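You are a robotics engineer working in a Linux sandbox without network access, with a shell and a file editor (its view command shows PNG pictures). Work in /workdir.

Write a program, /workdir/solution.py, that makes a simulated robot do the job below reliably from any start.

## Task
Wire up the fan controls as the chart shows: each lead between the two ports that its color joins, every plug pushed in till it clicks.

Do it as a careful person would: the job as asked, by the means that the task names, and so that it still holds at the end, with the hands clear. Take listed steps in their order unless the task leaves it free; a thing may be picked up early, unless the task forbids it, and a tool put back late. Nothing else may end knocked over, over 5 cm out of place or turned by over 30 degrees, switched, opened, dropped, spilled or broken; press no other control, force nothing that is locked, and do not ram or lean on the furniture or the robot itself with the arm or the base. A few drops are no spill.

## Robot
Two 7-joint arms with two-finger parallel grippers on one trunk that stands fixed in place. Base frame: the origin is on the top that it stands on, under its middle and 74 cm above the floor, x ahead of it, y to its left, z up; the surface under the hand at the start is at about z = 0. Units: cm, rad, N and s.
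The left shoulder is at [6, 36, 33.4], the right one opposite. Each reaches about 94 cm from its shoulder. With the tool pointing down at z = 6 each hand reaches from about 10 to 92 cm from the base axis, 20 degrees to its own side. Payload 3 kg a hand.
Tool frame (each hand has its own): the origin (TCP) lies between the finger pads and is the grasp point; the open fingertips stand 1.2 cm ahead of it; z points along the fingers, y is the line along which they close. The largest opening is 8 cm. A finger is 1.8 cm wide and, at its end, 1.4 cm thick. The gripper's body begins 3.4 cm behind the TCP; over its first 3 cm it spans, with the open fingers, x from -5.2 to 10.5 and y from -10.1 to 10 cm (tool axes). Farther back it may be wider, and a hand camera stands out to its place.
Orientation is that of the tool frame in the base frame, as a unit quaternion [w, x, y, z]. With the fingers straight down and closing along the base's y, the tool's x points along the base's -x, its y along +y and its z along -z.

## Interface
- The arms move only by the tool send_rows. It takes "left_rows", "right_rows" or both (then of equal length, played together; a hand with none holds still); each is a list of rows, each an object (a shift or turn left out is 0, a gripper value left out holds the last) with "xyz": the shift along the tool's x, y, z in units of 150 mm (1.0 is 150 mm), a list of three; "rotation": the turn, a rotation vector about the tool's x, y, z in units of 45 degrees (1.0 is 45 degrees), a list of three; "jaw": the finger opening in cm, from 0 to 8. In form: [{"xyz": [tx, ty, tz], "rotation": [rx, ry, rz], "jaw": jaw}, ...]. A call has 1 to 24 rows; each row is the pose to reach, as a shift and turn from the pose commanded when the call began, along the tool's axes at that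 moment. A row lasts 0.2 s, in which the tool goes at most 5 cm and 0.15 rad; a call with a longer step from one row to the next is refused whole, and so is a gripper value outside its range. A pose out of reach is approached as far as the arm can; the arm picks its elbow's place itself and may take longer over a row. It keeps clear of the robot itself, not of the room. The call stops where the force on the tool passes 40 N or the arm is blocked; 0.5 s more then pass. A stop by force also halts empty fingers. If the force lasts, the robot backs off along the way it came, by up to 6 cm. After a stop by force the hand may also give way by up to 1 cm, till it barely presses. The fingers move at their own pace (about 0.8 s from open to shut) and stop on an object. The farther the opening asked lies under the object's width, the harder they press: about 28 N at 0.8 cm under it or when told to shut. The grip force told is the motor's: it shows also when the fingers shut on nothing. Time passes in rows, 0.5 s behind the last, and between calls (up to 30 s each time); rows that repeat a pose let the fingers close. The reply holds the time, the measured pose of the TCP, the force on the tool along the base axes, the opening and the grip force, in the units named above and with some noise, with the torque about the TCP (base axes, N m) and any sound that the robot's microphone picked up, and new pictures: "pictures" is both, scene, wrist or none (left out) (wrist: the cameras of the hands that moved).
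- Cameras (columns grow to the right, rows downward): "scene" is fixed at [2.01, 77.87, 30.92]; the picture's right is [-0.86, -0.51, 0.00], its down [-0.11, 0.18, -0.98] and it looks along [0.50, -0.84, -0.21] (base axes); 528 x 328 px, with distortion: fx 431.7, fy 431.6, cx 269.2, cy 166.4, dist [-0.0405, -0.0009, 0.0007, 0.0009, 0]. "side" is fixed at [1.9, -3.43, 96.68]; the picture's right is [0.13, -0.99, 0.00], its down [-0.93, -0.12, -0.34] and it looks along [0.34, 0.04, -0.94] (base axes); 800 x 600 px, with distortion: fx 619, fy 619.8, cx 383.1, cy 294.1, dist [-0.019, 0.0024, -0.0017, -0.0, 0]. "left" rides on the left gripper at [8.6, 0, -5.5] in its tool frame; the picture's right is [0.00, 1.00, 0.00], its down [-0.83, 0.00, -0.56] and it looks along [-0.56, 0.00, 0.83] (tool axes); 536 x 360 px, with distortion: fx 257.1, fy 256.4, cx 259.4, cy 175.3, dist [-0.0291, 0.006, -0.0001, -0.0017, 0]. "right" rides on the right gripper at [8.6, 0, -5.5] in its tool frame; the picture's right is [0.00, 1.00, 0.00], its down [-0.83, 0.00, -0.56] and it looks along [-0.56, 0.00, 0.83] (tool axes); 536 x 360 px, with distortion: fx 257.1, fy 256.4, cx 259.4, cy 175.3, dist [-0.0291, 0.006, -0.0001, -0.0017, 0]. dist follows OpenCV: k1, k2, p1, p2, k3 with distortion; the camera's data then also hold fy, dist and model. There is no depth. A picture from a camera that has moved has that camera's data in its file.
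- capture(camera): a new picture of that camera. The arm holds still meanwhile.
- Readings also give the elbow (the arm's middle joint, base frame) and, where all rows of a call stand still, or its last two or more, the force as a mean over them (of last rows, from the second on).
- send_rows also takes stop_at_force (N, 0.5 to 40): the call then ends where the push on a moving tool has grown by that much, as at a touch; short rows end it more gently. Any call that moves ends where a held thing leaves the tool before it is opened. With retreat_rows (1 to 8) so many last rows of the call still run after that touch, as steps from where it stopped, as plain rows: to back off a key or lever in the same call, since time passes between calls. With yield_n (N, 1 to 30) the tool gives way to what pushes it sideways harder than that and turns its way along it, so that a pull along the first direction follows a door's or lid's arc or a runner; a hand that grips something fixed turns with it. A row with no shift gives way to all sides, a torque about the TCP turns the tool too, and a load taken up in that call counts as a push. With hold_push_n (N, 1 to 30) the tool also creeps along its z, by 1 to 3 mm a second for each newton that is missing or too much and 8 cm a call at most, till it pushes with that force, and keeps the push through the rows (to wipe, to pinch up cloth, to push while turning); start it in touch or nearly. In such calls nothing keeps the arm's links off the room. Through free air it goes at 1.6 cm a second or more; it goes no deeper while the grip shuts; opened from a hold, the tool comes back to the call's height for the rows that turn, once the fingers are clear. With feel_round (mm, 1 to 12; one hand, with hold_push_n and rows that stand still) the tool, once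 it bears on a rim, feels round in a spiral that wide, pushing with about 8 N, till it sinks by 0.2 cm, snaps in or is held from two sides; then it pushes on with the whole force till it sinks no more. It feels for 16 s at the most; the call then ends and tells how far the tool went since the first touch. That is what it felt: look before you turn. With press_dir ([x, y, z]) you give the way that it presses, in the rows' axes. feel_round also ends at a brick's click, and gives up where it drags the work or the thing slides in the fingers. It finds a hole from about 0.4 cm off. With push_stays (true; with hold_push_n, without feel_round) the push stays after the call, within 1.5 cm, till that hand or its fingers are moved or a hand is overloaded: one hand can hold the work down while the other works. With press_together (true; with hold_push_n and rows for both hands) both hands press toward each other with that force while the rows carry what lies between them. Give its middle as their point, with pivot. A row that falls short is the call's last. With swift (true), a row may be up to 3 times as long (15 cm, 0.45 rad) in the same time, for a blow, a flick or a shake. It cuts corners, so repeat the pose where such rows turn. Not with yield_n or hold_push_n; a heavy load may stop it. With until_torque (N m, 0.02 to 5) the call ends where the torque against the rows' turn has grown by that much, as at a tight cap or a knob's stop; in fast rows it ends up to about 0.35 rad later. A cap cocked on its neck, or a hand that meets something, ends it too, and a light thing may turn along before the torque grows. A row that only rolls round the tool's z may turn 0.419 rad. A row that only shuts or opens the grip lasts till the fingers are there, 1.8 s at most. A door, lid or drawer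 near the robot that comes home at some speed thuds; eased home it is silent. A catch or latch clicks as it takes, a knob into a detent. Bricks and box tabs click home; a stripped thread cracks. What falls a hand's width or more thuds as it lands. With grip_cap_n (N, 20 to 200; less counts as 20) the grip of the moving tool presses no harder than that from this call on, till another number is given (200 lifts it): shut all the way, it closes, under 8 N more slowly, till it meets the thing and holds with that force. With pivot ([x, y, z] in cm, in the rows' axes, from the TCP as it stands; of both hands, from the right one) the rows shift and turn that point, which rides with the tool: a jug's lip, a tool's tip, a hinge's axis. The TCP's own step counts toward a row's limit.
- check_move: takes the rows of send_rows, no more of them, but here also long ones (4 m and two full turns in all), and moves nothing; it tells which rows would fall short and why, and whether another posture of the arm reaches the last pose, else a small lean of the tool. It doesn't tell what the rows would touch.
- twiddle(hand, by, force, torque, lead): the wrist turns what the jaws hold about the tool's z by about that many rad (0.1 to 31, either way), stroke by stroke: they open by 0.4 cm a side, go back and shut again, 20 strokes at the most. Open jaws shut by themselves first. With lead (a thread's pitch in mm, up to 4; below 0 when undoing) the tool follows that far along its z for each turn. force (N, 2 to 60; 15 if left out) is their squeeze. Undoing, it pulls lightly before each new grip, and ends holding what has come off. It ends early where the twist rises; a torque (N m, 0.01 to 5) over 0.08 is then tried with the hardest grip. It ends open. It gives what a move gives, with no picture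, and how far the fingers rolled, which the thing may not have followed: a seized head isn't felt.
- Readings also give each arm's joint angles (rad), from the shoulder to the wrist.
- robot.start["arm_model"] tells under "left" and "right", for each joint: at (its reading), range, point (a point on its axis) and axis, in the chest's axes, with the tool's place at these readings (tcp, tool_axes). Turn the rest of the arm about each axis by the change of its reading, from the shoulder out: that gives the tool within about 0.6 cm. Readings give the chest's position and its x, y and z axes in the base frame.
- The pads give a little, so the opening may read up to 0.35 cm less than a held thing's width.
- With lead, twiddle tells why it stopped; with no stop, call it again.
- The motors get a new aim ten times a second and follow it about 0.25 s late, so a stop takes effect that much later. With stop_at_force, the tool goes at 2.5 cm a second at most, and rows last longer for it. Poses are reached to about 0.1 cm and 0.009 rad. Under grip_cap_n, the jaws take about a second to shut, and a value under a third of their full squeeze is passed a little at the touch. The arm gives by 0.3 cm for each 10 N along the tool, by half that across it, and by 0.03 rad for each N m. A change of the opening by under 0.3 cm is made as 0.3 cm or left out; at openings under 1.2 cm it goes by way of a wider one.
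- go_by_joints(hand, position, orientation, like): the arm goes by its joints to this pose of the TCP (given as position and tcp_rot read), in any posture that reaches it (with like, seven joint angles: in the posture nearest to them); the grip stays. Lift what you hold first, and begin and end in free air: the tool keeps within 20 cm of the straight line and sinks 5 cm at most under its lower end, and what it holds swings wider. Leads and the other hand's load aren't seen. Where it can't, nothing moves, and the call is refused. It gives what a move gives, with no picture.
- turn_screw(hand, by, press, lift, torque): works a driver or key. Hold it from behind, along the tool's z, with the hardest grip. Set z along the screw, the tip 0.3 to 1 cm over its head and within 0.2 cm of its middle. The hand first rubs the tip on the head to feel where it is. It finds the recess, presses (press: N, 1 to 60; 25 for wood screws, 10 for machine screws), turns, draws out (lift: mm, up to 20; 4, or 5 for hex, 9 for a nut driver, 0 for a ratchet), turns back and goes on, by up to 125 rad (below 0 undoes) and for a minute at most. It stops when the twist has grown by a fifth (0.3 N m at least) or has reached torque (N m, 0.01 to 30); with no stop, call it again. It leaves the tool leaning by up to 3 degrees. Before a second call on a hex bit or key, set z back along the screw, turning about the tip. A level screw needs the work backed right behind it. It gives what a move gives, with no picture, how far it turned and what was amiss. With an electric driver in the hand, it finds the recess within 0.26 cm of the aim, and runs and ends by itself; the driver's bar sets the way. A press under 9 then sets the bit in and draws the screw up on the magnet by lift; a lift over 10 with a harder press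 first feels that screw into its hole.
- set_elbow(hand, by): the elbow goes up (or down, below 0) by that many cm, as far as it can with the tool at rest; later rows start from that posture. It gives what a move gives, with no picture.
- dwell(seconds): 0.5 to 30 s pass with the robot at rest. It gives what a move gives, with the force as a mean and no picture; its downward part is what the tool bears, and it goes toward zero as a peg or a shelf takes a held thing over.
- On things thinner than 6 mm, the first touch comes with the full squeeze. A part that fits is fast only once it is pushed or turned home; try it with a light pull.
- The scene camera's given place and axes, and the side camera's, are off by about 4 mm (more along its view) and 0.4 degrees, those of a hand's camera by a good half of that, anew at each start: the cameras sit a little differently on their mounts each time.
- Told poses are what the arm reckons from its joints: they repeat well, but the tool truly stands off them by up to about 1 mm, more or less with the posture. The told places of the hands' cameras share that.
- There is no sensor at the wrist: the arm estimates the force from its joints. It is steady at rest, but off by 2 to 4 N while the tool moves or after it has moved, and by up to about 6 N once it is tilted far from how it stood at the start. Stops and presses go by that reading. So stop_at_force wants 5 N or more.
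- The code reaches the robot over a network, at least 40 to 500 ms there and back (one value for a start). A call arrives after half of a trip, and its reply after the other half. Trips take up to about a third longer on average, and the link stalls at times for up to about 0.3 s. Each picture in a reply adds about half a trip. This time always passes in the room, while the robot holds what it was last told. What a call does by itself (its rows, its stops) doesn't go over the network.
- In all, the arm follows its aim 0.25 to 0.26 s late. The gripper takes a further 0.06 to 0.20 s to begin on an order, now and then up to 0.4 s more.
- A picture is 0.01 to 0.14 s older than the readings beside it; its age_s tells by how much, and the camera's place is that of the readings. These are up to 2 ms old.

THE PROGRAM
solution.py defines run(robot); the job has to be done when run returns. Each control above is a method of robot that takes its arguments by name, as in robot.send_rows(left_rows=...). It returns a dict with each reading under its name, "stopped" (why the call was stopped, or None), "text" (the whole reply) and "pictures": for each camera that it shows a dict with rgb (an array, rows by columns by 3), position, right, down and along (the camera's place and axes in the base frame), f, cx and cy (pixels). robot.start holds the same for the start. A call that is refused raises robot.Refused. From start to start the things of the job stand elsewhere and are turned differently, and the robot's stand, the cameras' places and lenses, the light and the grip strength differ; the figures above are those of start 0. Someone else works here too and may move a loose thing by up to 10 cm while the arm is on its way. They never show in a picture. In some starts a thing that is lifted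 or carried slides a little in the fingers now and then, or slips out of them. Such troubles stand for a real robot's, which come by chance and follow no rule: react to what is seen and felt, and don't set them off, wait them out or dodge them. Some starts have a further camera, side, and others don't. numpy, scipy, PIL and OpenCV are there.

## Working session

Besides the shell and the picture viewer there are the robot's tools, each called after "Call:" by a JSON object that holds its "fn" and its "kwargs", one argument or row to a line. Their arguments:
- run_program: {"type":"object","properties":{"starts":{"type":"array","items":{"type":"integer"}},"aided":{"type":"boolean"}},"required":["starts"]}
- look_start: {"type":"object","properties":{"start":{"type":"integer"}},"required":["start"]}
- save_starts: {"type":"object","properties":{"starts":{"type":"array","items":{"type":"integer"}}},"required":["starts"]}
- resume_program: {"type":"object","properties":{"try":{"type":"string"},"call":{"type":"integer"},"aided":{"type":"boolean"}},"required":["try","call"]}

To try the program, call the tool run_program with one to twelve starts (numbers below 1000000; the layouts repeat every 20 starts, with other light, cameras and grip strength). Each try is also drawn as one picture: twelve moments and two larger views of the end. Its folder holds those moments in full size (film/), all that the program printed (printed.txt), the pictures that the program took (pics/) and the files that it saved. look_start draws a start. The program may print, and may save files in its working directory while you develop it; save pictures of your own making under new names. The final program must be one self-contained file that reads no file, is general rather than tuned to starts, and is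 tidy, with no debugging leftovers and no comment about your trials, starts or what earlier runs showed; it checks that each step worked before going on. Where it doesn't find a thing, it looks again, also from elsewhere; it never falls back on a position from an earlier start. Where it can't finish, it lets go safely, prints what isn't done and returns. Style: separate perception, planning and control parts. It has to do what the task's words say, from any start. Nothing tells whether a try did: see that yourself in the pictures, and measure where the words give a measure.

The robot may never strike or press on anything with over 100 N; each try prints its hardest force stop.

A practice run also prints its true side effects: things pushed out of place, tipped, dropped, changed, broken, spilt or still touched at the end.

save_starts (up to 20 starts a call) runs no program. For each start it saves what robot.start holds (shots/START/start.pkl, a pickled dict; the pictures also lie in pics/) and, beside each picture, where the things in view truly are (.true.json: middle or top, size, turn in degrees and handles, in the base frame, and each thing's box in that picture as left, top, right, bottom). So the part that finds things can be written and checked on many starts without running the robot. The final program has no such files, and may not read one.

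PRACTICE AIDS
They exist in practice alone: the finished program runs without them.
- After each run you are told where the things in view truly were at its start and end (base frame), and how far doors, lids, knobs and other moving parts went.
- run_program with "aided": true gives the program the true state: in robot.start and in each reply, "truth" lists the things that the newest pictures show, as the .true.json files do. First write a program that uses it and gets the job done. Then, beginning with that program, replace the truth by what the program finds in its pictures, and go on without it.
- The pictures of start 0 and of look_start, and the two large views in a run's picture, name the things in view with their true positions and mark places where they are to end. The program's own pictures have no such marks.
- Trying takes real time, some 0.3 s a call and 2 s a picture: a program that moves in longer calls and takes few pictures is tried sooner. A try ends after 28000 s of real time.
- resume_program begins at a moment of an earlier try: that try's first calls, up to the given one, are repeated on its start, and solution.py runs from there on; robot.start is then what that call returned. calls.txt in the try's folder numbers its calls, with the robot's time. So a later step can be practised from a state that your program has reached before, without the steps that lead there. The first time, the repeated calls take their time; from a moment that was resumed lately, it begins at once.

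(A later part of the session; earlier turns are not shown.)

View /workdir/tmp/side0.png

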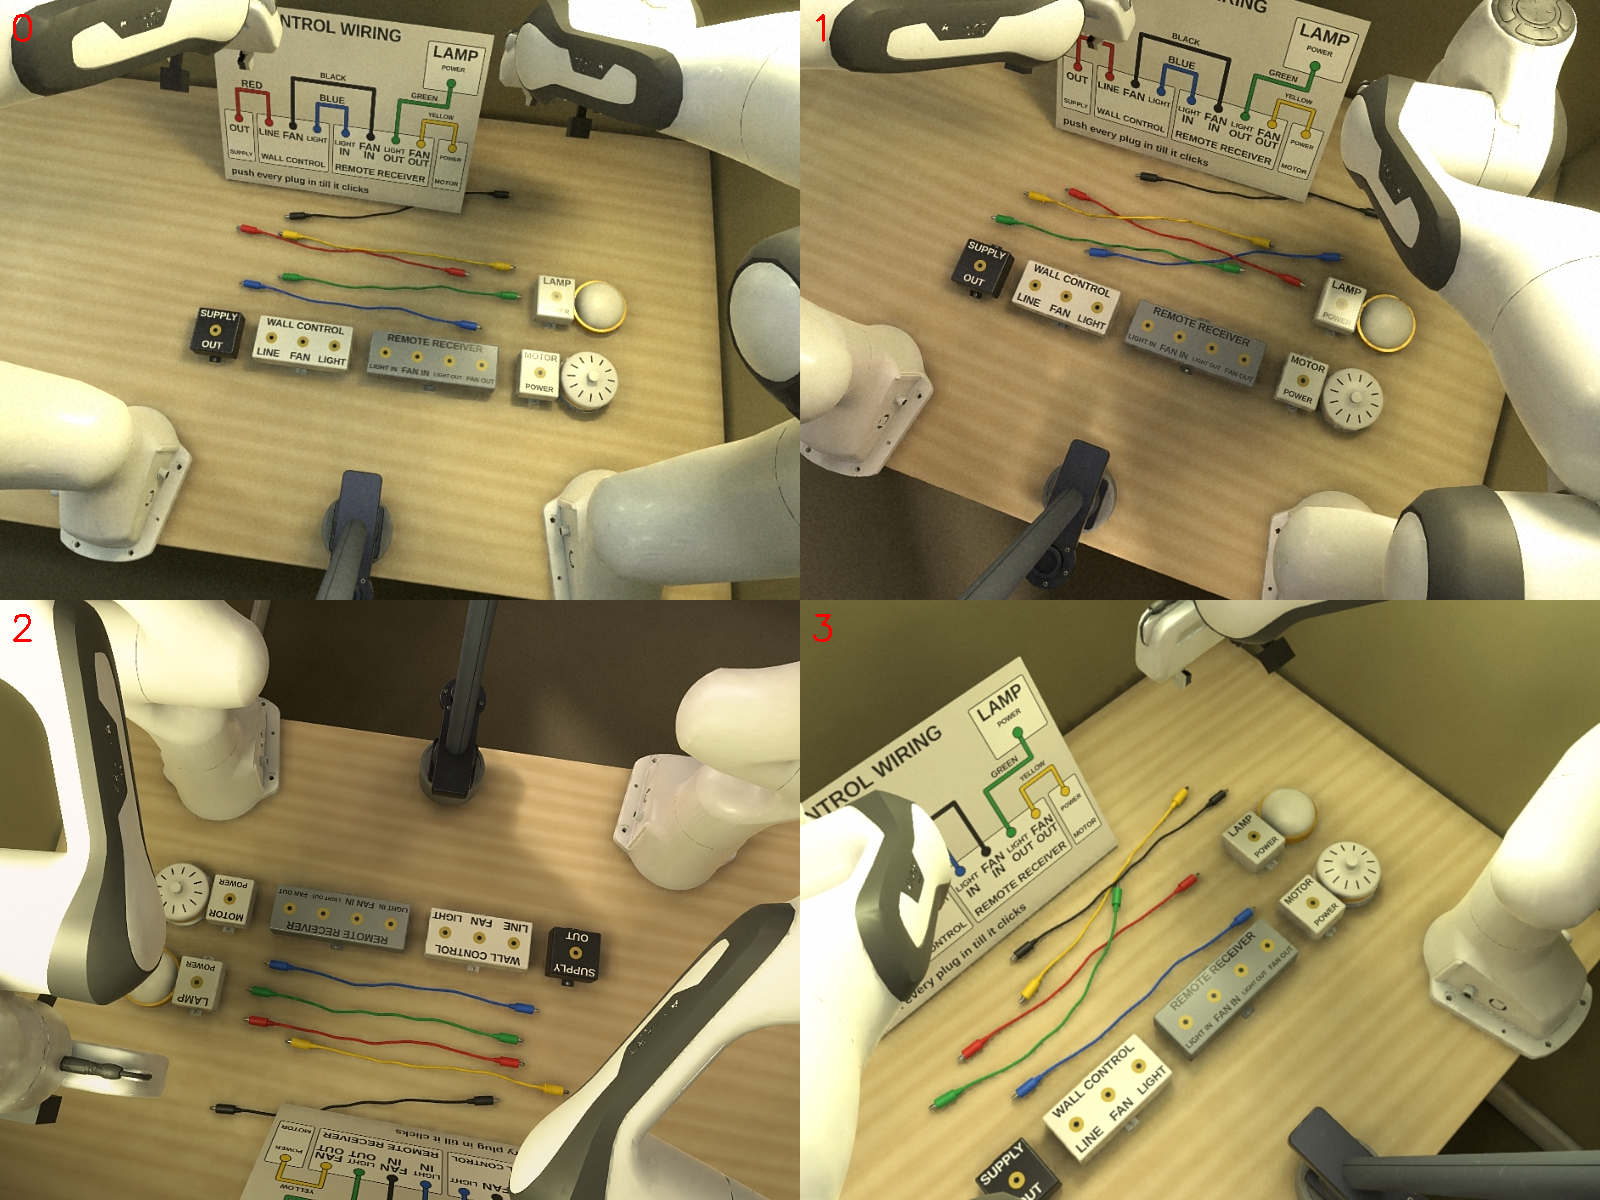

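View /workdir/tmp/side1.png

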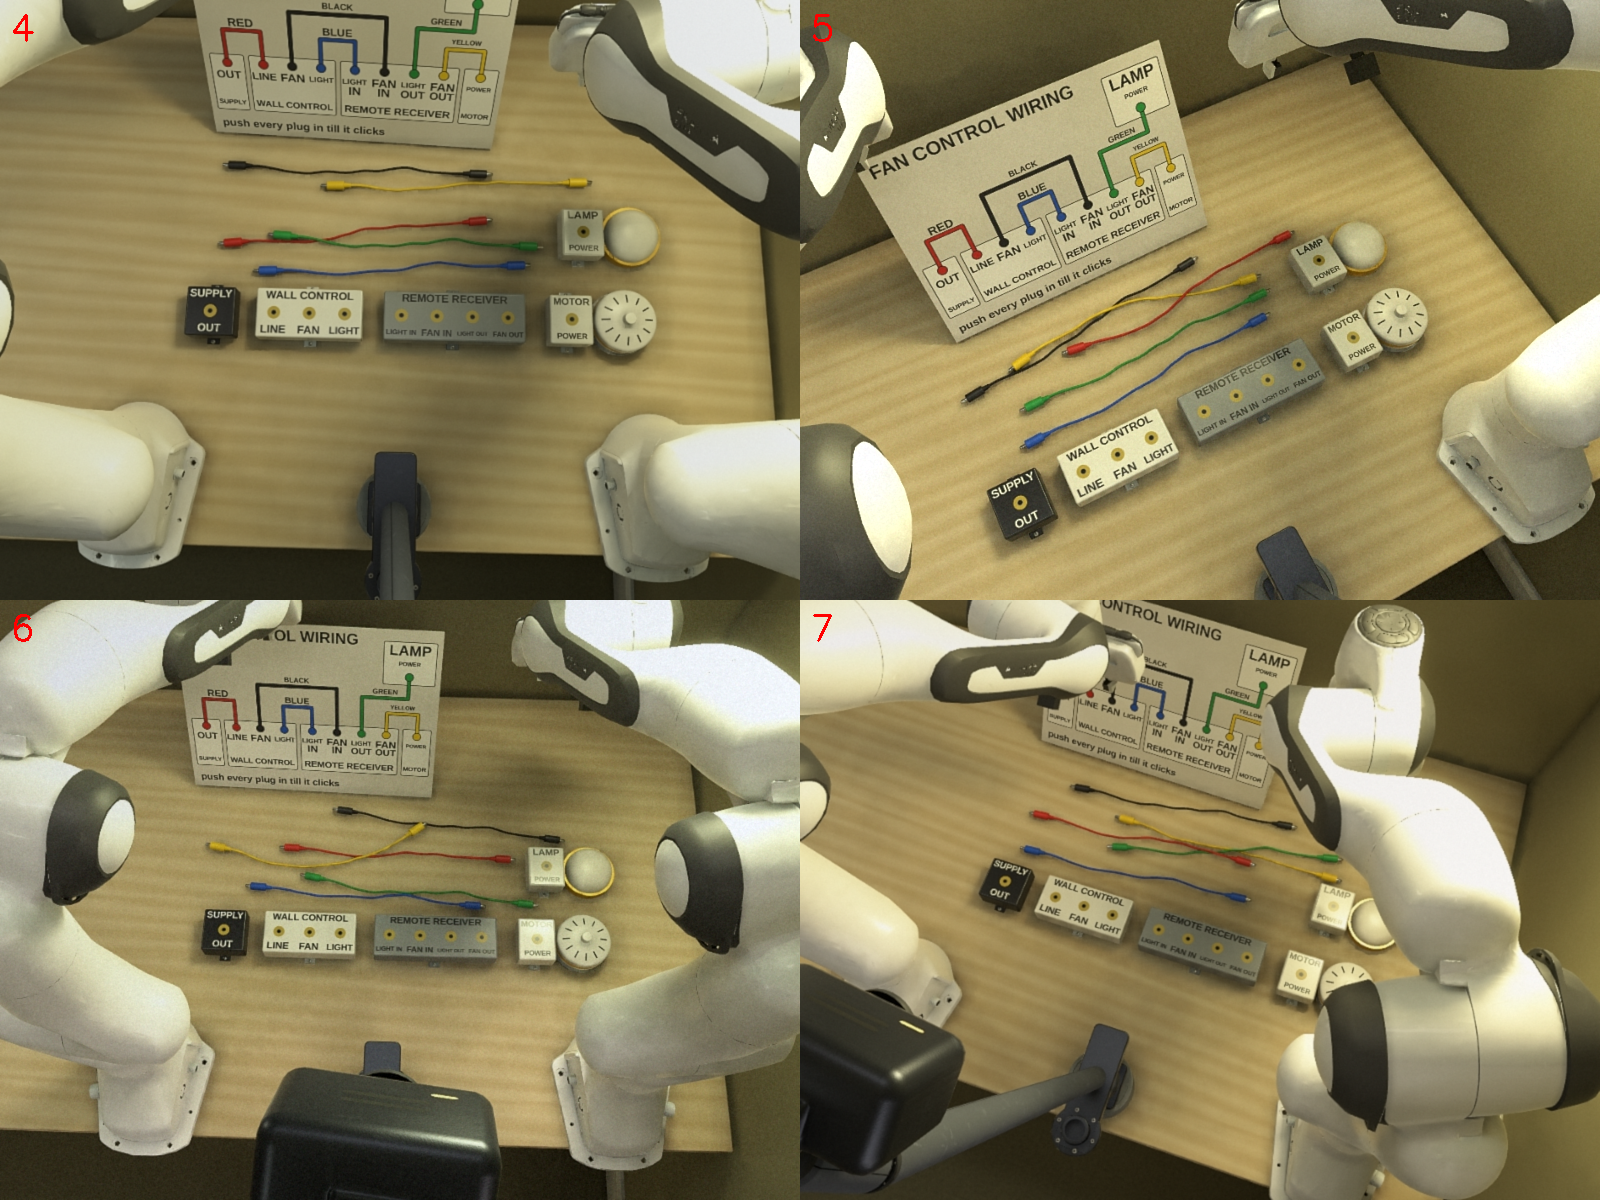

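View /workdir/tmp/side2.png

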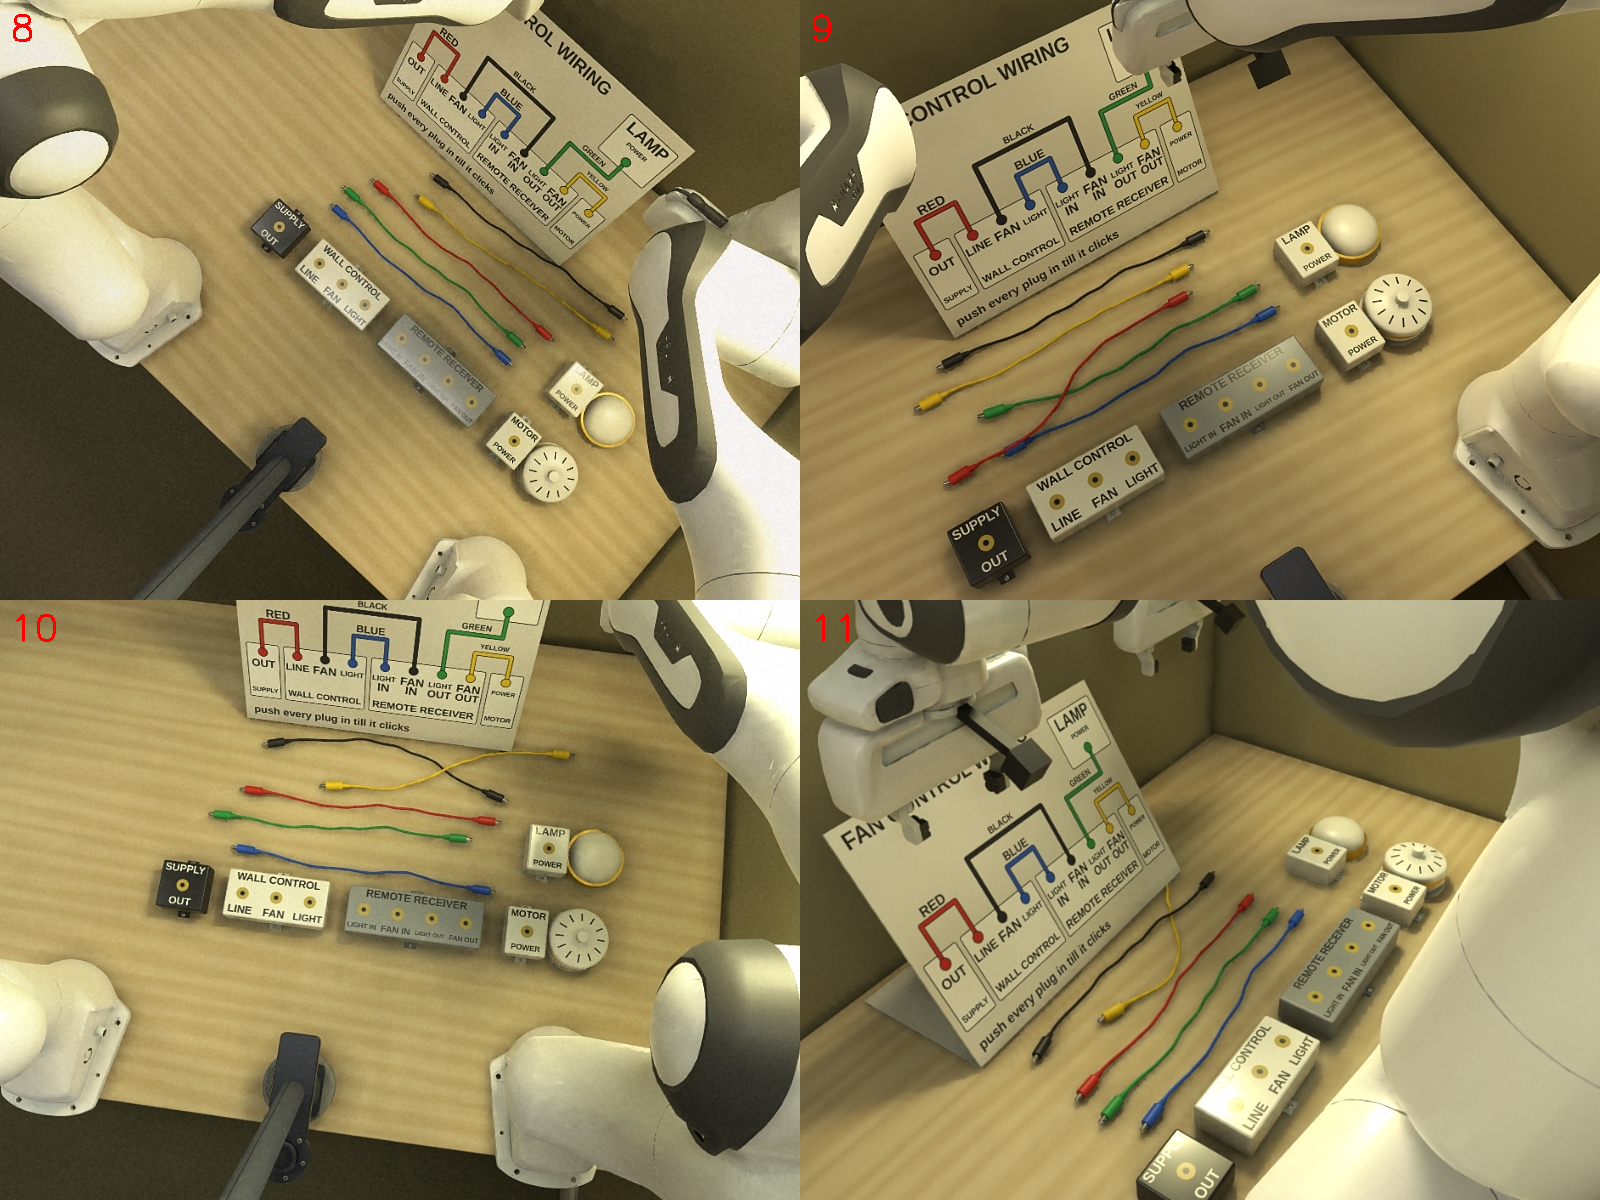

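View /workdir/tmp/side3.png

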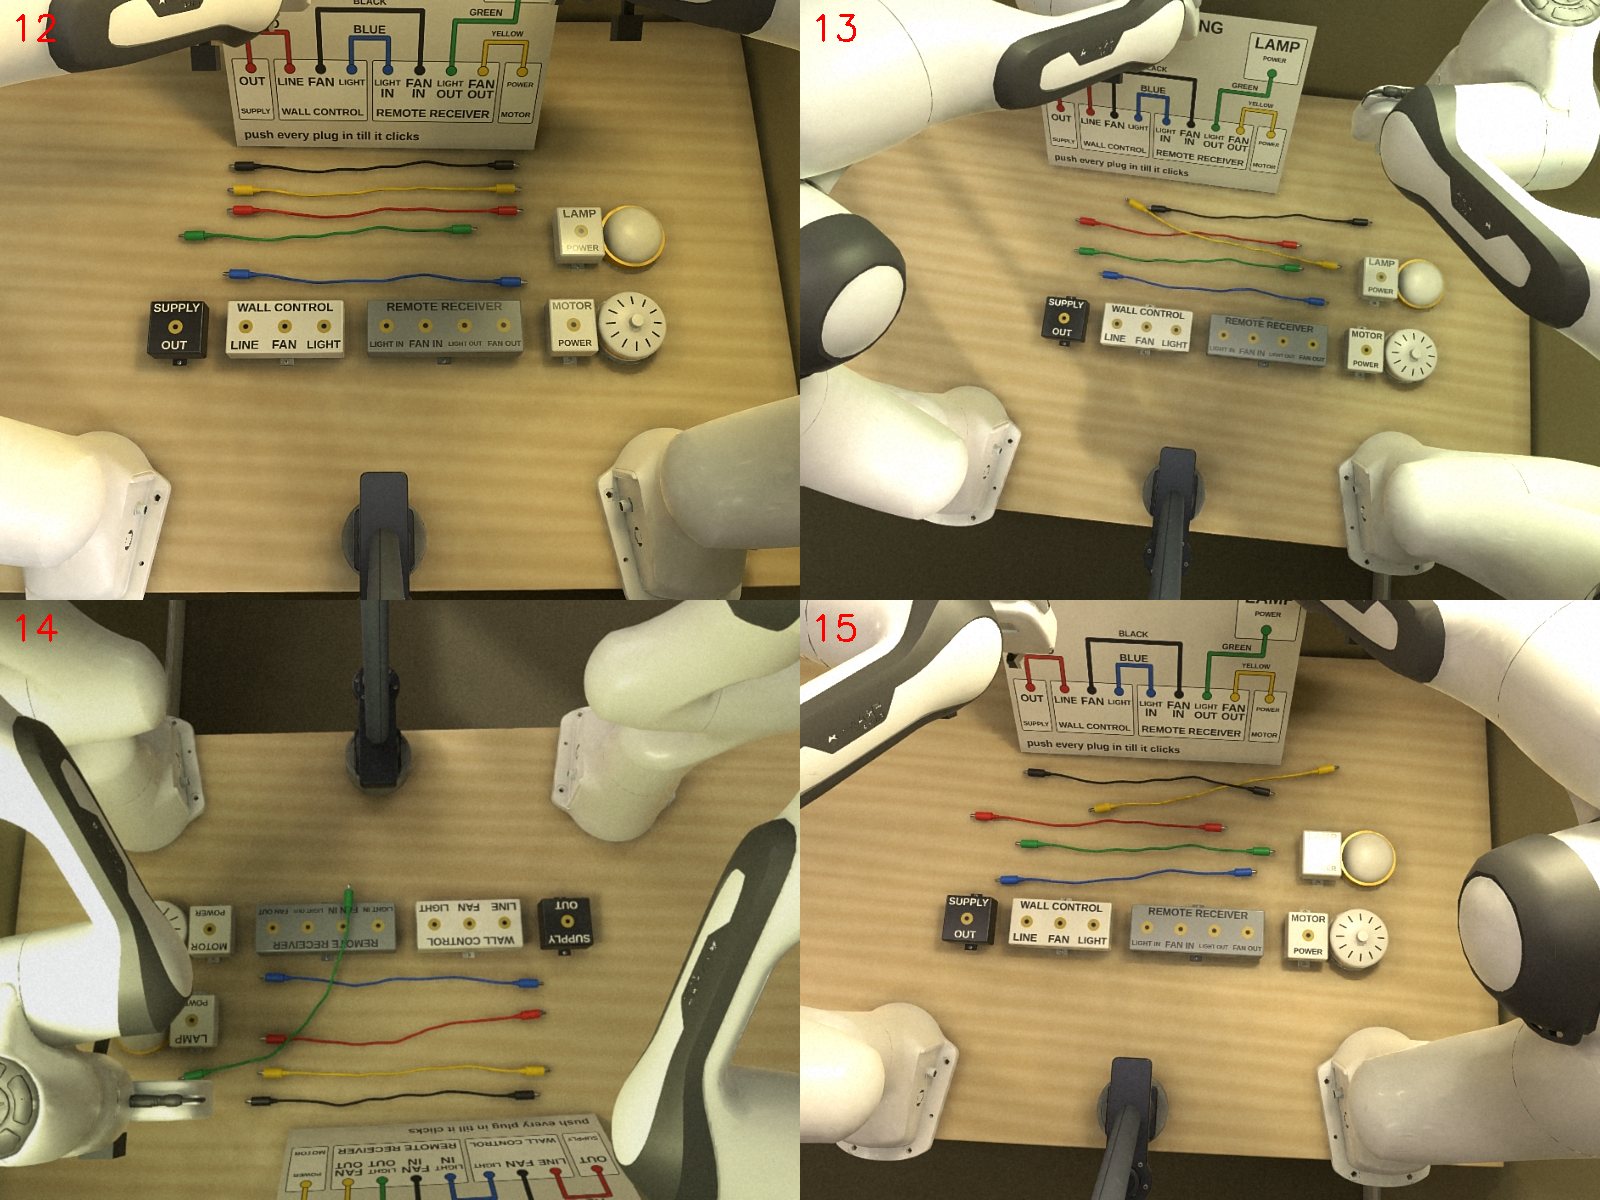

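View /workdir/tmp/side4.png

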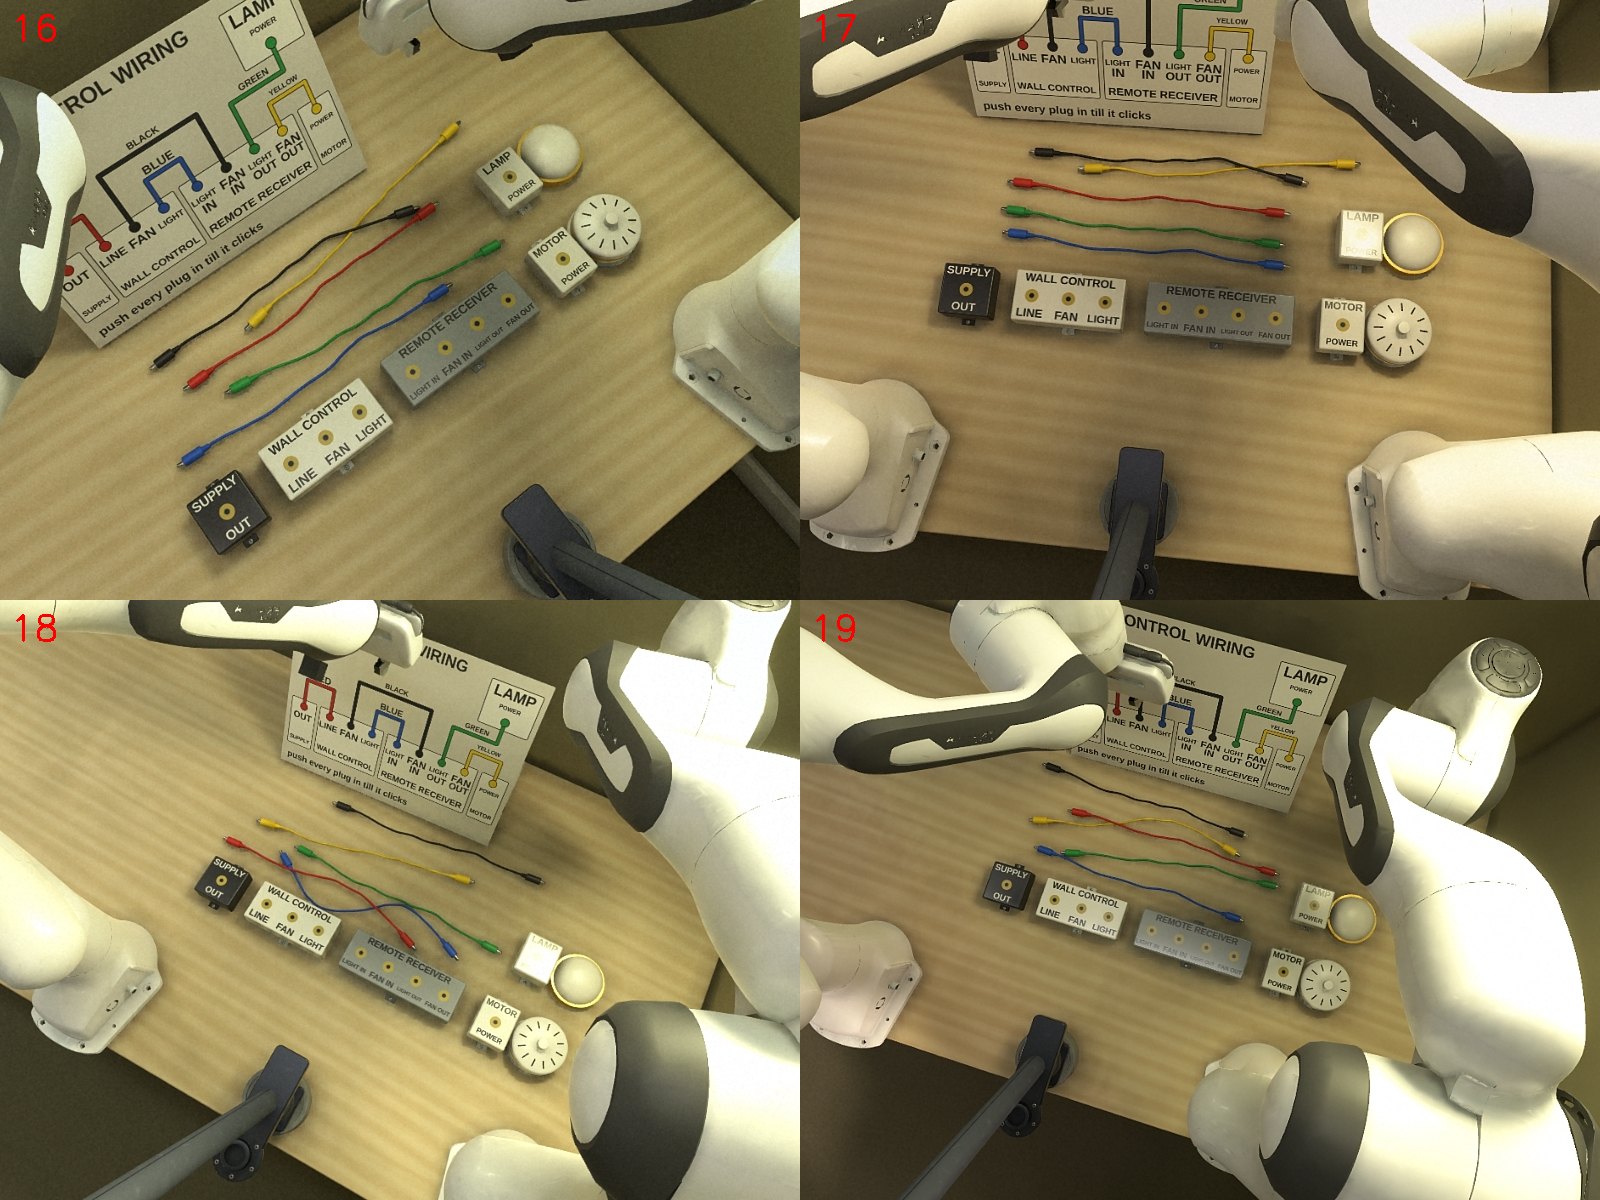

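```bash
cd /workdir; python3 -c "
import json,glob
for s in range(20):
    T={}
    for f in glob.glob(f'shots/{s}/pics/*.true.json'):
        for t in json.load(open(f))['things']:
            T[(t['name'],tuple(t['centre']))]=t
    print('--',s)
    for k,t in sorted(T.items()):
        if 'lead' in k[0]: continue
        print('  ',t['name'][:6],t['centre'],t['yaw'],t['tilt'],t['size'] if 'chart' in k[0] else '',end=';')
    print()
"
```

```text
-- 0
   black  [48.8, 17.9, 0.6] -169.0 90 ;   black  [57.7, -16.8, 0.7] 1.0 90 ;   blue p [33.0, -13.2, 0.6] -3.0 90 ;   blue p [35.3, 23.1, 0.6] 176.0 90 ;   green  [37.4, 17.0, 0.6] -178.0 90 ;   green  [39.0, -19.4, 0.6] 3.0 90 ;   red pl [42.0, -10.5, 0.6] -4.0 90 ;   red pl [45.1, 25.8, 0.6] 174.0 90 ;   wiring [63.4, 10.7, 13.3] -92.0 0 [42.0, 19.3, 26.5];   yellow [44.1, -17.9, 0.6] -1.0 90 ;   yellow [45.1, 18.4, 0.6] 177.0 90 ;
-- 1
   black  [49.0, 8.1, 0.7] 10.0 90 ;   black  [55.3, -27.4, 0.6] -177.0 90 ;   blue p [34.6, 11.1, 0.6] -168.0 90 ;   blue p [46.2, -23.1, 0.6] 18.0 90 ;   green  [34.6, 26.9, 0.6] -173.0 90 ;   green  [39.2, -9.2, 0.7] -3.0 88 ;   red pl [40.6, -18.6, 0.6] -4.0 90 ;   red pl [42.5, 17.7, 0.6] 176.0 90 ;   wiring [62.3, 4.7, 13.3] -88.0 0 [42.0, 19.3, 26.5];   yellow [39.9, 23.6, 0.6] -178.0 90 ;   yellow [44.9, -12.2, 0.6] 4.0 90 ;
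-- 2
   black  [48.4, 11.2, 0.7] 12.0 90 ;   black  [55.3, -24.2, 0.6] -176.0 90 ;   blue p [34.1, -20.9, 0.6] 0.0 90 ;   blue p [34.7, 15.5, 0.6] 178.0 90 ;   green  [38.3, -22.7, 0.6] -1.0 90 ;   green  [39.3, 13.7, 0.6] 178.0 90 ;   red pl [42.6, -22.2, 0.6] 1.0 90 ;   red pl [42.6, 14.2, 0.6] 179.0 90 ;   wiring [63.1, 4.2, 13.3] -91.0 0 [42.0, 19.3, 26.5];   yellow [44.7, -15.6, 0.6] 0.0 90 ;   yellow [45.4, 20.7, 0.6] 178.0 90 ;
-- 3
   black  [48.3, -28.9, 0.6] 0.0 90 ;   black  [49.1, 7.4, 0.6] 178.0 90 ;   blue p [31.9, -17.4, 0.7] 88.0 90 ;   blue p [34.3, 18.9, 0.7] 171.0 90 ;   green  [40.2, 26.9, 0.6] 168.0 90 ;   green  [46.3, -6.9, 0.7] 32.0 88 ;   red pl [41.1, -15.6, 0.6] -2.0 90 ;   red pl [42.9, 20.7, 0.6] 176.0 90 ;   wiring [62.1, 8.1, 13.3] -90.0 0 [42.0, 19.3, 26.5];   yellow [44.1, 10.3, 0.6] -168.0 90 ;   yellow [52.3, -25.0, 0.6] 13.0 90 ;
-- 4
   black  [48.3, -11.7, 0.6] 0.0 90 ;   black  [48.8, 24.7, 0.6] 179.0 90 ;   blue p [32.6, 19.1, 0.6] -178.0 90 ;   blue p [34.3, -17.2, 0.6] 3.0 90 ;   green  [37.2, -19.0, 0.6] -1.0 90 ;   green  [38.0, 17.3, 0.7] -175.0 89 ;   red pl [36.8, 24.5, 0.6] -175.0 90 ;   red pl [40.9, -11.6, 0.6] 7.0 90 ;   wiring [62.9, 6.8, 13.3] -93.0 0 [42.0, 19.3, 26.5];   yellow [46.0, 9.7, 0.6] -179.0 90 ;   yellow [47.3, -26.6, 0.6] 3.0 90 ;
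-- 5
   black  [43.5, 27.0, 0.6] -173.0 90 ;   black  [48.3, -9.0, 0.6] 8.0 90 ;   blue p [33.5, 21.9, 0.6] -178.0 90 ;   blue p [35.4, -14.4, 0.6] 3.0 90 ;   green  [38.4, 20.0, 0.6] -180.0 90 ;   green  [38.8, -16.3, 0.6] 1.0 90 ;   red pl [43.4, 11.4, 0.6] 173.0 90 ;   red pl [45.8, -24.6, 0.6] 1.0 90 ;   wiring [62.2, 5.9, 13.3] -89.0 0 [42.0, 19.3, 26.5];   yellow [41.9, -16.2, 0.6] -7.0 90 ;   yellow [45.1, 19.3, 0.6] -167.0 90 ;
-- 6
   black  [45.0, -28.2, 0.6] -6.0 90 ;   black  [49.4, 7.9, 0.6] 173.0 90 ;   blue p [32.4, -14.3, 0.6] 176.0 90 ;   blue p [34.7, 22.0, 0.6] -3.0 90 ;   green  [32.9, -23.2, 0.6] -5.0 90 ;   green  [36.7, 12.9, 0.6] 169.0 90 ;   red pl [41.0, -19.6, 0.6] -1.0 90 ;   red pl [42.0, 16.8, 0.6] 178.0 90 ;   wiring [62.7, 13.5, 13.3] -92.0 0 [42.0, 19.3, 26.5];   yellow [41.8, 29.6, 0.6] 169.0 90 ;   yellow [46.2, -4.7, 0.6] 36.0 90 ;
-- 7
   black  [47.6, 21.3, 0.6] -174.0 90 ;   black  [51.9, -14.8, 0.6] 7.0 90 ;   blue p [33.6, 25.2, 0.6] -176.0 90 ;   blue p [36.4, -11.0, 0.6] 5.0 90 ;   green  [39.0, 11.1, 0.6] 15.0 90 ;   green  [48.3, -24.0, 0.6] -169.0 90 ;   red pl [40.4, 26.2, 0.6] -176.0 90 ;   red pl [43.0, -9.9, 0.7] -13.0 88 ;   wiring [63.7, 10.7, 13.3] -91.0 0 [42.0, 19.3, 26.5];   yellow [44.2, 11.7, 0.6] 180.0 90 ;   yellow [44.8, -24.7, 0.6] 1.0 90 ;
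-- 8
   black  [50.2, 12.4, 0.6] -176.0 90 ;   black  [53.3, -23.8, 0.6] 6.0 90 ;   blue p [34.8, 21.5, 0.6] 180.0 90 ;   blue p [35.1, -14.9, 0.6] 1.0 90 ;   green  [38.4, 22.0, 0.6] 180.0 90 ;   green  [38.6, -14.4, 0.6] 1.0 90 ;   red pl [42.6, -17.2, 0.6] 1.0 90 ;   red pl [42.6, 19.2, 0.6] 179.0 90 ;   wiring [63.2, 8.8, 13.3] -92.0 0 [42.0, 19.3, 26.5];   yellow [45.8, 11.8, 0.6] -175.0 90 ;   yellow [49.3, -24.3, 0.6] 6.0 90 ;
-- 9
   black  [49.2, -15.3, 0.6] 0.0 90 ;   black  [49.6, 21.0, 0.6] 179.0 90 ;   blue p [34.5, -17.3, 0.6] 178.0 90 ;   blue p [35.2, 19.0, 0.6] 0.0 90 ;   green  [38.4, -16.8, 0.6] 1.0 90 ;   green  [40.6, 19.3, 0.6] 168.0 90 ;   red pl [35.4, 26.3, 0.8] -164.0 81 ;   red pl [42.3, -8.4, 0.6] 0.0 90 ;   wiring [63.0, -1.0, 13.3] -87.0 0 [42.0, 19.3, 26.5];   yellow [45.7, -10.7, 0.6] 0.0 90 ;   yellow [46.0, 25.7, 0.6] 179.0 90 ;
-- 10
   black  [46.7, -23.0, 0.6] -16.0 90 ;   black  [50.8, 12.0, 0.6] -164.0 90 ;   blue p [31.8, -22.5, 0.6] -2.0 90 ;   blue p [33.2, 13.8, 0.6] 177.0 90 ;   green  [38.1, 18.3, 0.6] -179.0 90 ;   green  [39.3, -18.1, 0.6] 2.0 90 ;   red pl [42.6, -22.2, 0.6] 1.0 90 ;   red pl [42.6, 14.2, 0.6] 179.0 90 ;   wiring [64.0, -3.8, 13.3] -90.0 0 [42.0, 19.3, 26.5];   yellow [45.0, 1.9, 0.6] -174.0 90 ;   yellow [54.9, -32.5, 0.6] 4.0 90 ;
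-- 11
   black  [49.2, 21.4, 0.6] 15.0 90 ;   black  [50.1, -14.8, 0.7] -174.0 90 ;   blue p [33.4, 21.8, 0.6] -177.0 90 ;   blue p [35.6, -14.5, 0.6] 4.0 90 ;   green  [37.5, 23.4, 0.6] -179.0 90 ;   green  [38.7, -12.9, 0.6] 2.0 90 ;   red pl [41.4, 22.7, 0.6] -178.0 90 ;   red pl [43.0, -13.6, 0.6] 3.0 90 ;   wiring [63.5, 6.6, 13.3] -88.0 0 [42.0, 19.3, 26.5];   yellow [45.8, 12.7, 0.6] 164.0 90 ;   yellow [60.7, -17.0, 0.8] 18.0 85 ;
-- 12
   black  [49.8, -17.2, 0.6] 1.0 90 ;   black  [49.8, 19.2, 0.6] 179.0 90 ;   blue p [32.7, -17.2, 0.6] -1.0 90 ;   blue p [33.9, 19.1, 0.6] 177.0 90 ;   green  [39.5, 25.5, 0.6] -180.0 90 ;   green  [40.2, -10.8, 0.6] 2.0 90 ;   red pl [42.9, -17.3, 0.6] 0.0 90 ;   red pl [43.2, 19.1, 0.6] 179.0 90 ;   wiring [62.3, -0.8, 13.3] -91.0 0 [42.0, 19.3, 26.5];   yellow [46.2, -17.2, 0.6] 1.0 90 ;   yellow [46.2, 19.2, 0.6] 179.0 90 ;
-- 13
   black  [47.9, 8.1, 0.6] -180.0 90 ;   black  [49.3, -28.2, 0.6] 3.0 90 ;   blue p [33.9, -21.3, 0.6] -1.0 90 ;   blue p [34.8, 15.1, 0.6] 178.0 90 ;   green  [38.6, 19.8, 0.6] -179.0 90 ;   green  [39.5, -16.5, 0.6] 2.0 90 ;   red pl [43.7, -15.9, 0.6] 0.0 90 ;   red pl [44.2, 20.5, 0.6] 176.0 90 ;   wiring [63.4, 7.8, 13.3] -92.0 0 [42.0, 19.3, 26.5];   yellow [40.7, -23.2, 0.6] 175.0 90 ;   yellow [48.2, 12.2, 0.6] -25.0 90 ;
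-- 14
   black  [49.8, -17.2, 0.6] 1.0 90 ;   black  [49.8, 19.2, 0.6] 179.0 90 ;   blue p [32.7, -15.5, 0.6] -2.0 90 ;   blue p [34.3, 20.8, 0.6] 177.0 90 ;   green  [22.2, -4.6, 4.0] 79.0 89 ;   green  [46.2, -26.6, 0.7] 15.0 90 ;   red pl [38.8, 20.8, 0.6] 7.0 90 ;   red pl [41.4, -15.3, 0.7] 178.0 90 ;   wiring [62.7, 7.9, 13.3] -88.0 0 [42.0, 19.3, 26.5];   yellow [46.0, -15.6, 0.6] -1.0 90 ;   yellow [46.5, 20.8, 0.6] 179.0 90 ;
-- 15
   black  [49.2, -17.2, 0.7] -19.0 88 ;   black  [50.5, 18.9, 0.6] 177.0 90 ;   blue p [32.8, 21.5, 0.6] -176.0 90 ;   blue p [35.8, -14.7, 0.6] 5.0 90 ;   green  [38.7, 18.9, 0.6] -180.0 90 ;   green  [39.3, -17.4, 0.6] 2.0 90 ;   red pl [42.8, -9.8, 0.6] 0.0 90 ;   red pl [42.9, 26.5, 0.6] 179.0 90 ;   wiring [63.6, 0.7, 13.3] -90.0 0 [42.0, 19.3, 26.5];   yellow [45.1, 7.9, 0.6] -167.0 90 ;   yellow [53.4, -27.5, 0.6] 14.0 90 ;
-- 16
   black  [44.1, -13.3, 0.7] -28.0 88 ;   black  [46.6, 22.7, 0.6] -178.0 90 ;   blue p [32.6, -9.9, 0.6] -2.0 90 ;   blue p [34.3, 26.4, 0.6] 177.0 90 ;   green  [33.3, -19.1, 0.6] -7.0 90 ;   green  [38.0, 17.0, 0.6] 172.0 90 ;   red pl [41.8, 20.8, 0.6] -179.0 90 ;   red pl [42.5, -15.6, 0.6] 1.0 90 ;   wiring [62.1, 7.5, 13.3] -90.0 0 [42.0, 19.3, 26.5];   yellow [43.8, 10.4, 0.6] -171.0 90 ;   yellow [49.8, -25.5, 0.6] 10.0 90 ;
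-- 17
   black  [47.0, -16.9, 0.7] 179.0 89 ;   black  [47.7, 19.3, 0.6] 2.0 90 ;   blue p [34.1, -15.0, 0.6] -1.0 90 ;   blue p [35.2, 21.3, 0.6] 178.0 90 ;   green  [37.2, -14.3, 0.6] -2.0 90 ;   green  [38.6, 22.1, 0.6] 177.0 90 ;   red pl [41.8, -14.6, 0.6] -1.0 90 ;   red pl [42.8, 21.7, 0.6] 178.0 90 ;   wiring [62.7, 9.2, 13.3] -89.0 0 [42.0, 19.3, 26.5];   yellow [46.0, 11.9, 0.6] -175.0 90 ;   yellow [50.1, -24.2, 0.6] 5.0 90 ;
-- 18
   black  [49.1, 15.7, 0.6] -176.0 90 ;   black  [52.2, -20.5, 0.6] 5.0 90 ;   blue p [33.9, -13.1, 0.6] -25.0 90 ;   blue p [35.1, 19.6, 0.6] 148.0 90 ;   green  [37.5, -18.8, 0.6] 0.0 90 ;   green  [38.2, 17.5, 0.6] 178.0 90 ;   red pl [32.1, -6.0, 0.7] -24.0 89 ;   red pl [33.7, 29.6, 0.6] -177.0 90 ;   wiring [63.0, 10.6, 13.3] -88.0 0 [42.0, 19.3, 26.5];   yellow [39.7, 26.2, 0.6] -170.0 90 ;   yellow [46.4, -9.5, 0.6] 11.0 90 ;
-- 19
   black  [48.1, -19.7, 0.6] -2.0 90 ;   black  [49.6, 16.6, 0.6] 177.0 90 ;   blue p [32.8, -23.5, 0.6] -2.0 90 ;   blue p [34.2, 12.8, 0.6] 177.0 90 ;   green  [35.3, 7.9, 0.6] 15.0 90 ;   green  [40.5, -28.0, 0.6] -176.0 90 ;   red pl [42.8, -27.2, 0.6] 1.0 90 ;   red pl [42.9, 9.2, 0.7] -174.0 90 ;   wiring [63.4, -6.4, 13.3] -88.0 0 [42.0, 19.3, 26.5];   yellow [39.4, 15.5, 0.6] -166.0 90 ;   yellow [44.5, -19.4, 0.6] -14.0 90 ;
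```

```bash
cd /workdir; mkdir -p dev; cat > dev/base.py <<'E'
import numpy as np, cv2, pickle
from scipy.spatial.transform import Rotation as Rot
def unit(v):
    v=np.asarray(v,float); return v/np.linalg.norm(v)
def quat(q): return Rot.from_quat([q[1],q[2],q[3],q[0]]).as_matrix()
def frame(z,x):
    z=unit(z); x=np.asarray(x,float); x=unit(x-z*(x@z)); return np.column_stack([x,np.cross(z,x),z])
def cam_pose(pos,look,up):
    """tool pose that puts the camera at pos looking at look, picture-up along up"""
    a=unit(np.array(look,float)-pos); d=-np.asarray(up,float); d=unit(d-a*(d@a)); r=np.cross(d,a)
    C=np.column_stack([r,d,a]); Ct=np.column_stack([[0,1,0],unit([-0.8272,0,-0.5619]),unit([-0.5619,0,0.8272])])
    R=C@Ct.T; return np.array(pos,float)-R@np.array([8.6,0,-5.5]),R
class Dev:
    def __init__(s,robot):
        s.r=robot; s.last=robot.start; s.n=0
    def pose(s,h): return np.array(s.last[h+'_position'],float),quat(s.last[h+'_tcp_rot'])
    def rows(s,h,p,R,jaw=None,step=4.0,turn=0.12):
        p0,R0=s.pose(h); d=R0.T@(np.array(p,float)-p0); w=Rot.from_matrix(R0.T@R).as_rotvec()
        n=max(1,int(np.ceil(max(np.linalg.norm(d)/step,np.linalg.norm(w)/turn))))
        rows=[dict(xyz=list(d*(i+1)/n/15),rotation=list(w*(i+1)/n/(np.pi/4))) for i in range(n)]
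        if jaw is not None:
            for r in rows: r['jaw']=jaw
        return rows
    def move(s,h,p,R,jaw=None,step=4.0,turn=0.12,**k):
        for _ in range(5):
            rows=s.rows(h,p,R,jaw,step,turn)
            s.last=s.r.send_rows(**{h+'_rows':rows[:24]},**k)
            if len(rows)<=24 or s.last['stopped']: break
        q,Q=s.pose(h)
        print(h,'move',np.round(p,2),'err',np.round(q-p,2),round(np.linalg.norm(Rot.from_matrix(Q.T@R).as_rotvec()),3),s.last['stopped'],'F',s.last[h+'_force'],'w',s.last[h+'_width'],'q',s.last[h+'_joint angles'],'t',s.last['time'])
        return s.last
    def jaw(s,h,w,**k):
        s.last=s.r.send_rows(**{h+'_rows':[dict(jaw=w)]},**k)
        print(h,'jaw',w,s.last[h+'_width'],s.last[h+'_gripper_force'],s.last['stopped'])
    def cap(s,c):
        r=s.r.capture(camera=c); return r['pictures'][c]
E
cat > dev/e1.py <<'E'
def run(robot):
    d=Dev(robot)
    D=frame([0,0,-1],[-1,0,0])
    d.move('right',[40,-35,30],D)
    # ports from above with the left camera
    p,R=cam_pose(np.array([27,15,25.]),[27,15,0],[-1,0,0]); d.move('left',p,R); d.cap('left')
    r=robot.capture(camera='left'); print(r['text']); print(r.keys(), r['pictures']['left'].keys())
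    p,R=cam_pose(np.array([22,14,12.]),[27,14,3.4],[-1,0,0]); 
    p,R=cam_pose(np.array([28,14,15.]),[28,14,3.4],[-1,0,0]); d.move('left',p,R); d.cap('left')
    p,R=cam_pose(np.array([37,21,11.]),[37,21,0],[-1,0,0]); d.move('left',p,R); d.cap('left')
    d.move('left',[40,30,25],D)
    # overview
    p,R=cam_pose(np.array([35,-20,30.]),[38,-20,0],[-1,0,0]); d.move('right',p,R); d.cap('right')
    # chart from the side
    p,R=cam_pose(np.array([55,-36,14.]),[60,-10,3],[0,0,1]); d.move('right',[45,-36,25],D); d.move('right',p,R); d.cap('right')
    d.move('right',[40,-35,30],D)
    # the right hand looks at the left hand
    d.move('left',[35,10,20],frame([0,0,-1],[-1,0,0]),jaw=1.3)
    p,R=cam_pose(np.array([33,-18,24.]),[33,10,24],[0,0,1]); d.move('right',p,R); d.cap('right'); d.cap('left')
    d.move('left',[35,10,20],frame([0,0,-1],[0,-1,0])); d.cap('right')
    d.move('left',[35,10,20],frame([0,0,-1],[0,1,0])); d.cap('right')
    d.cap('scene'); d.cap('side')
E
cat dev/base.py dev/e1.py > solution.py
```

```text
(no output)
```

Call:
{"fn": "run_program", "kwargs": {
  "starts": [0],
  "aided": true
}}

```text
start 0: the program ran to its end; ended at 37 s after 26 calls; force stops 0; side effects: none; picture: runs/002_start0/film.png
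truly, at the start (base frame, cm): blue lead middle [34.1, 5.0, 0.3]; blue plug middle [35.3, 23.1, 0.6], turned 176.0 degrees; blue plug middle [33.0, -13.2, 0.6], turned -3.0 degrees; green lead middle [38.2, -1.2, 0.3]; green plug middle [37.4, 17.0, 0.6], turned -178.0 degrees; green plug middle [39.0, -19.4, 0.6], turned 3.0 degrees; red lead middle [43.5, 7.7, 0.3]; red plug middle [45.1, 25.8, 0.6], turned 174.0 degrees; red plug middle [42.0, -10.5, 0.6], turned -4.0 degrees; yellow lead middle [44.5, 0.3, 0.3]; yellow plug middle [45.1, 18.4, 0.6], turned 177.0 degrees; yellow plug middle [44.1, -17.9, 0.6], turned -1.0 degrees; black lead middle [53.2, 0.5, 0.4]; black plug middle [48.8, 17.9, 0.6], turned -169.0 degrees; black plug middle [57.7, -16.8, 0.7], turned 1.0 degrees; wiring chart middle [63.4, 10.7, 13.3], turned -92.0 degrees
truly, at the end (base frame, cm): blue lead middle [34.1, 5.0, 0.3]; blue plug middle [35.3, 23.1, 0.6], turned 176.0 degrees; blue plug middle [33.0, -13.2, 0.6], turned -3.0 degrees; green lead middle [38.2, -1.2, 0.3]; green plug middle [37.4, 17.0, 0.6], turned -178.0 degrees; green plug middle [39.0, -19.4, 0.6], turned 3.0 degrees; red lead middle [43.5, 7.7, 0.3]; red plug middle [45.1, 25.8, 0.6], turned 174.0 degrees; red plug middle [42.0, -10.5, 0.6], turned -4.0 degrees; yellow lead middle [44.5, 0.3, 0.3]; yellow plug middle [45.1, 18.4, 0.6], turned 177.0 degrees; yellow plug middle [44.1, -17.9, 0.6], turned -1.0 degrees; black lead middle [53.2, 0.5, 0.4]; black plug middle [48.8, 17.9, 0.6], turned -169.0 degrees; black plug middle [57.7, -16.8, 0.7], turned 1.0 degrees; wiring chart middle [63.4, 10.7, 13.3], turned -92.0 degrees
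right move [ 40 -35  30] err [0.05 0.04 0.11] 0.002 None F [-0.4, 0.6, -1.4] w 8.0 q [0.08, -0.625, -0.049, 2.745, -0.035, 1.021, 0.058] t 2.8
left move [31.02 15.   15.62] err [-0.08 -0.04 -0.01] 0.003 None F [1.5, -2.0, 1.4] w 8.0 q [0.291, -0.035, 0.262, 2.604, 0.34, 1.122, 0.314] t 5.3
taken
dict_keys(['stopped', 'text', 'taken', 'truth', 'pictures']) dict_keys(['position', 'right', 'down', 'along', 'f', 'cx', 'cy', 'fy', 'dist', 'model', 'age_s', 'rgb'])
left move [32.02 14.    5.62] err [0.07 0.06 0.04] 0.005 None F [1.0, -1.0, 1.1] w 8.0 q [0.304, 0.291, 0.257, 2.545, 0.312, 0.859, 0.297] t 7.2
left move [41.02 21.    1.62] err [-0.    0.03 -0.04] 0.007 None F [-0.4, -0.9, -0.3] w 8.0 q [0.206, 0.487, 0.119, 2.344, 0.169, 0.892, 0.188] t 9.0
left move [40 30 25] err [-0.19 -0.02  0.07] 0.006 None F [0.4, -1.6, -2.3] w 8.0 q [0.129, -0.531, 0.051, 2.82, 0.035, 0.848, 0.147] t 11.3
right move [ 39.94 -20.    21.06] err [ 0.   -0.12 -0.03] 0.003 None F [1.7, 2.0, 0.7] w 8.0 q [0.248, -0.059, 0.112, 2.44, 0.182, 1.236, 0.258] t 13.8
right move [ 45 -36  25] err [-0.03 -0.03 -0.02] 0.004 None F [1.2, 1.8, 0.5] w 8.0 q [0.061, -0.365, -0.063, 2.686, -0.03, 0.82, 0.026] t 15.9
right move [ 56.34 -29.01   6.68] err [-5.77 -2.87  9.32] 1.175 stopped in row 12 (right hand): the arm was blocked; the commanded pose is now the measured one F [-1.1, -1.2, -0.1] w 8.0 q [0.0, 0.312, -0.204, 2.224, 0.82, 1.386, -0.063] t 18.8
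right move [ 40 -35  30] err [-0.07  0.   -0.03] 0.011 None F [0.5, 0.4, 1.6] w 8.0 q [0.045, -0.634, -0.014, 2.758, -0.014, 1.007, 0.038] t 21.8
left move [35 10 20] err [-0.07 -0.02  0.  ] 0.007 None F [0.3, 0.0, 0.4] w 1.35 q [0.347, -0.271, 0.41, 2.731, 0.166, 0.668, 0.613] t 23.8
right move [33.   -8.62 19.98] err [ 0.34 -0.59  0.45] 0.047 stopped in row 21 (right hand): the arm was blocked (hand on something outside); the commanded pose is now the measured one F [-4.8, -6.2, -2.4] w 8.0 q [0.18, 0.565, -0.017, 2.651, 1.655, 2.152, -0.127] t 29.1
left move [35 10 20] err [-0.06  0.02 -0.02] 0.006 None F [1.3, -1.9, -1.0] w 1.35 q [0.113, -0.311, 0.66, 2.73, 0.298, 0.681, 2.093] t 33.2
left move [35 10 20] err [ 0.03 -0.05  0.  ] 2.549 None F [0.0, 0.0, -0.8] w 1.35 q [-0.62, -1.133, 1.367, 2.625, 1.176, 1.29, 2.072] t 36.3
```

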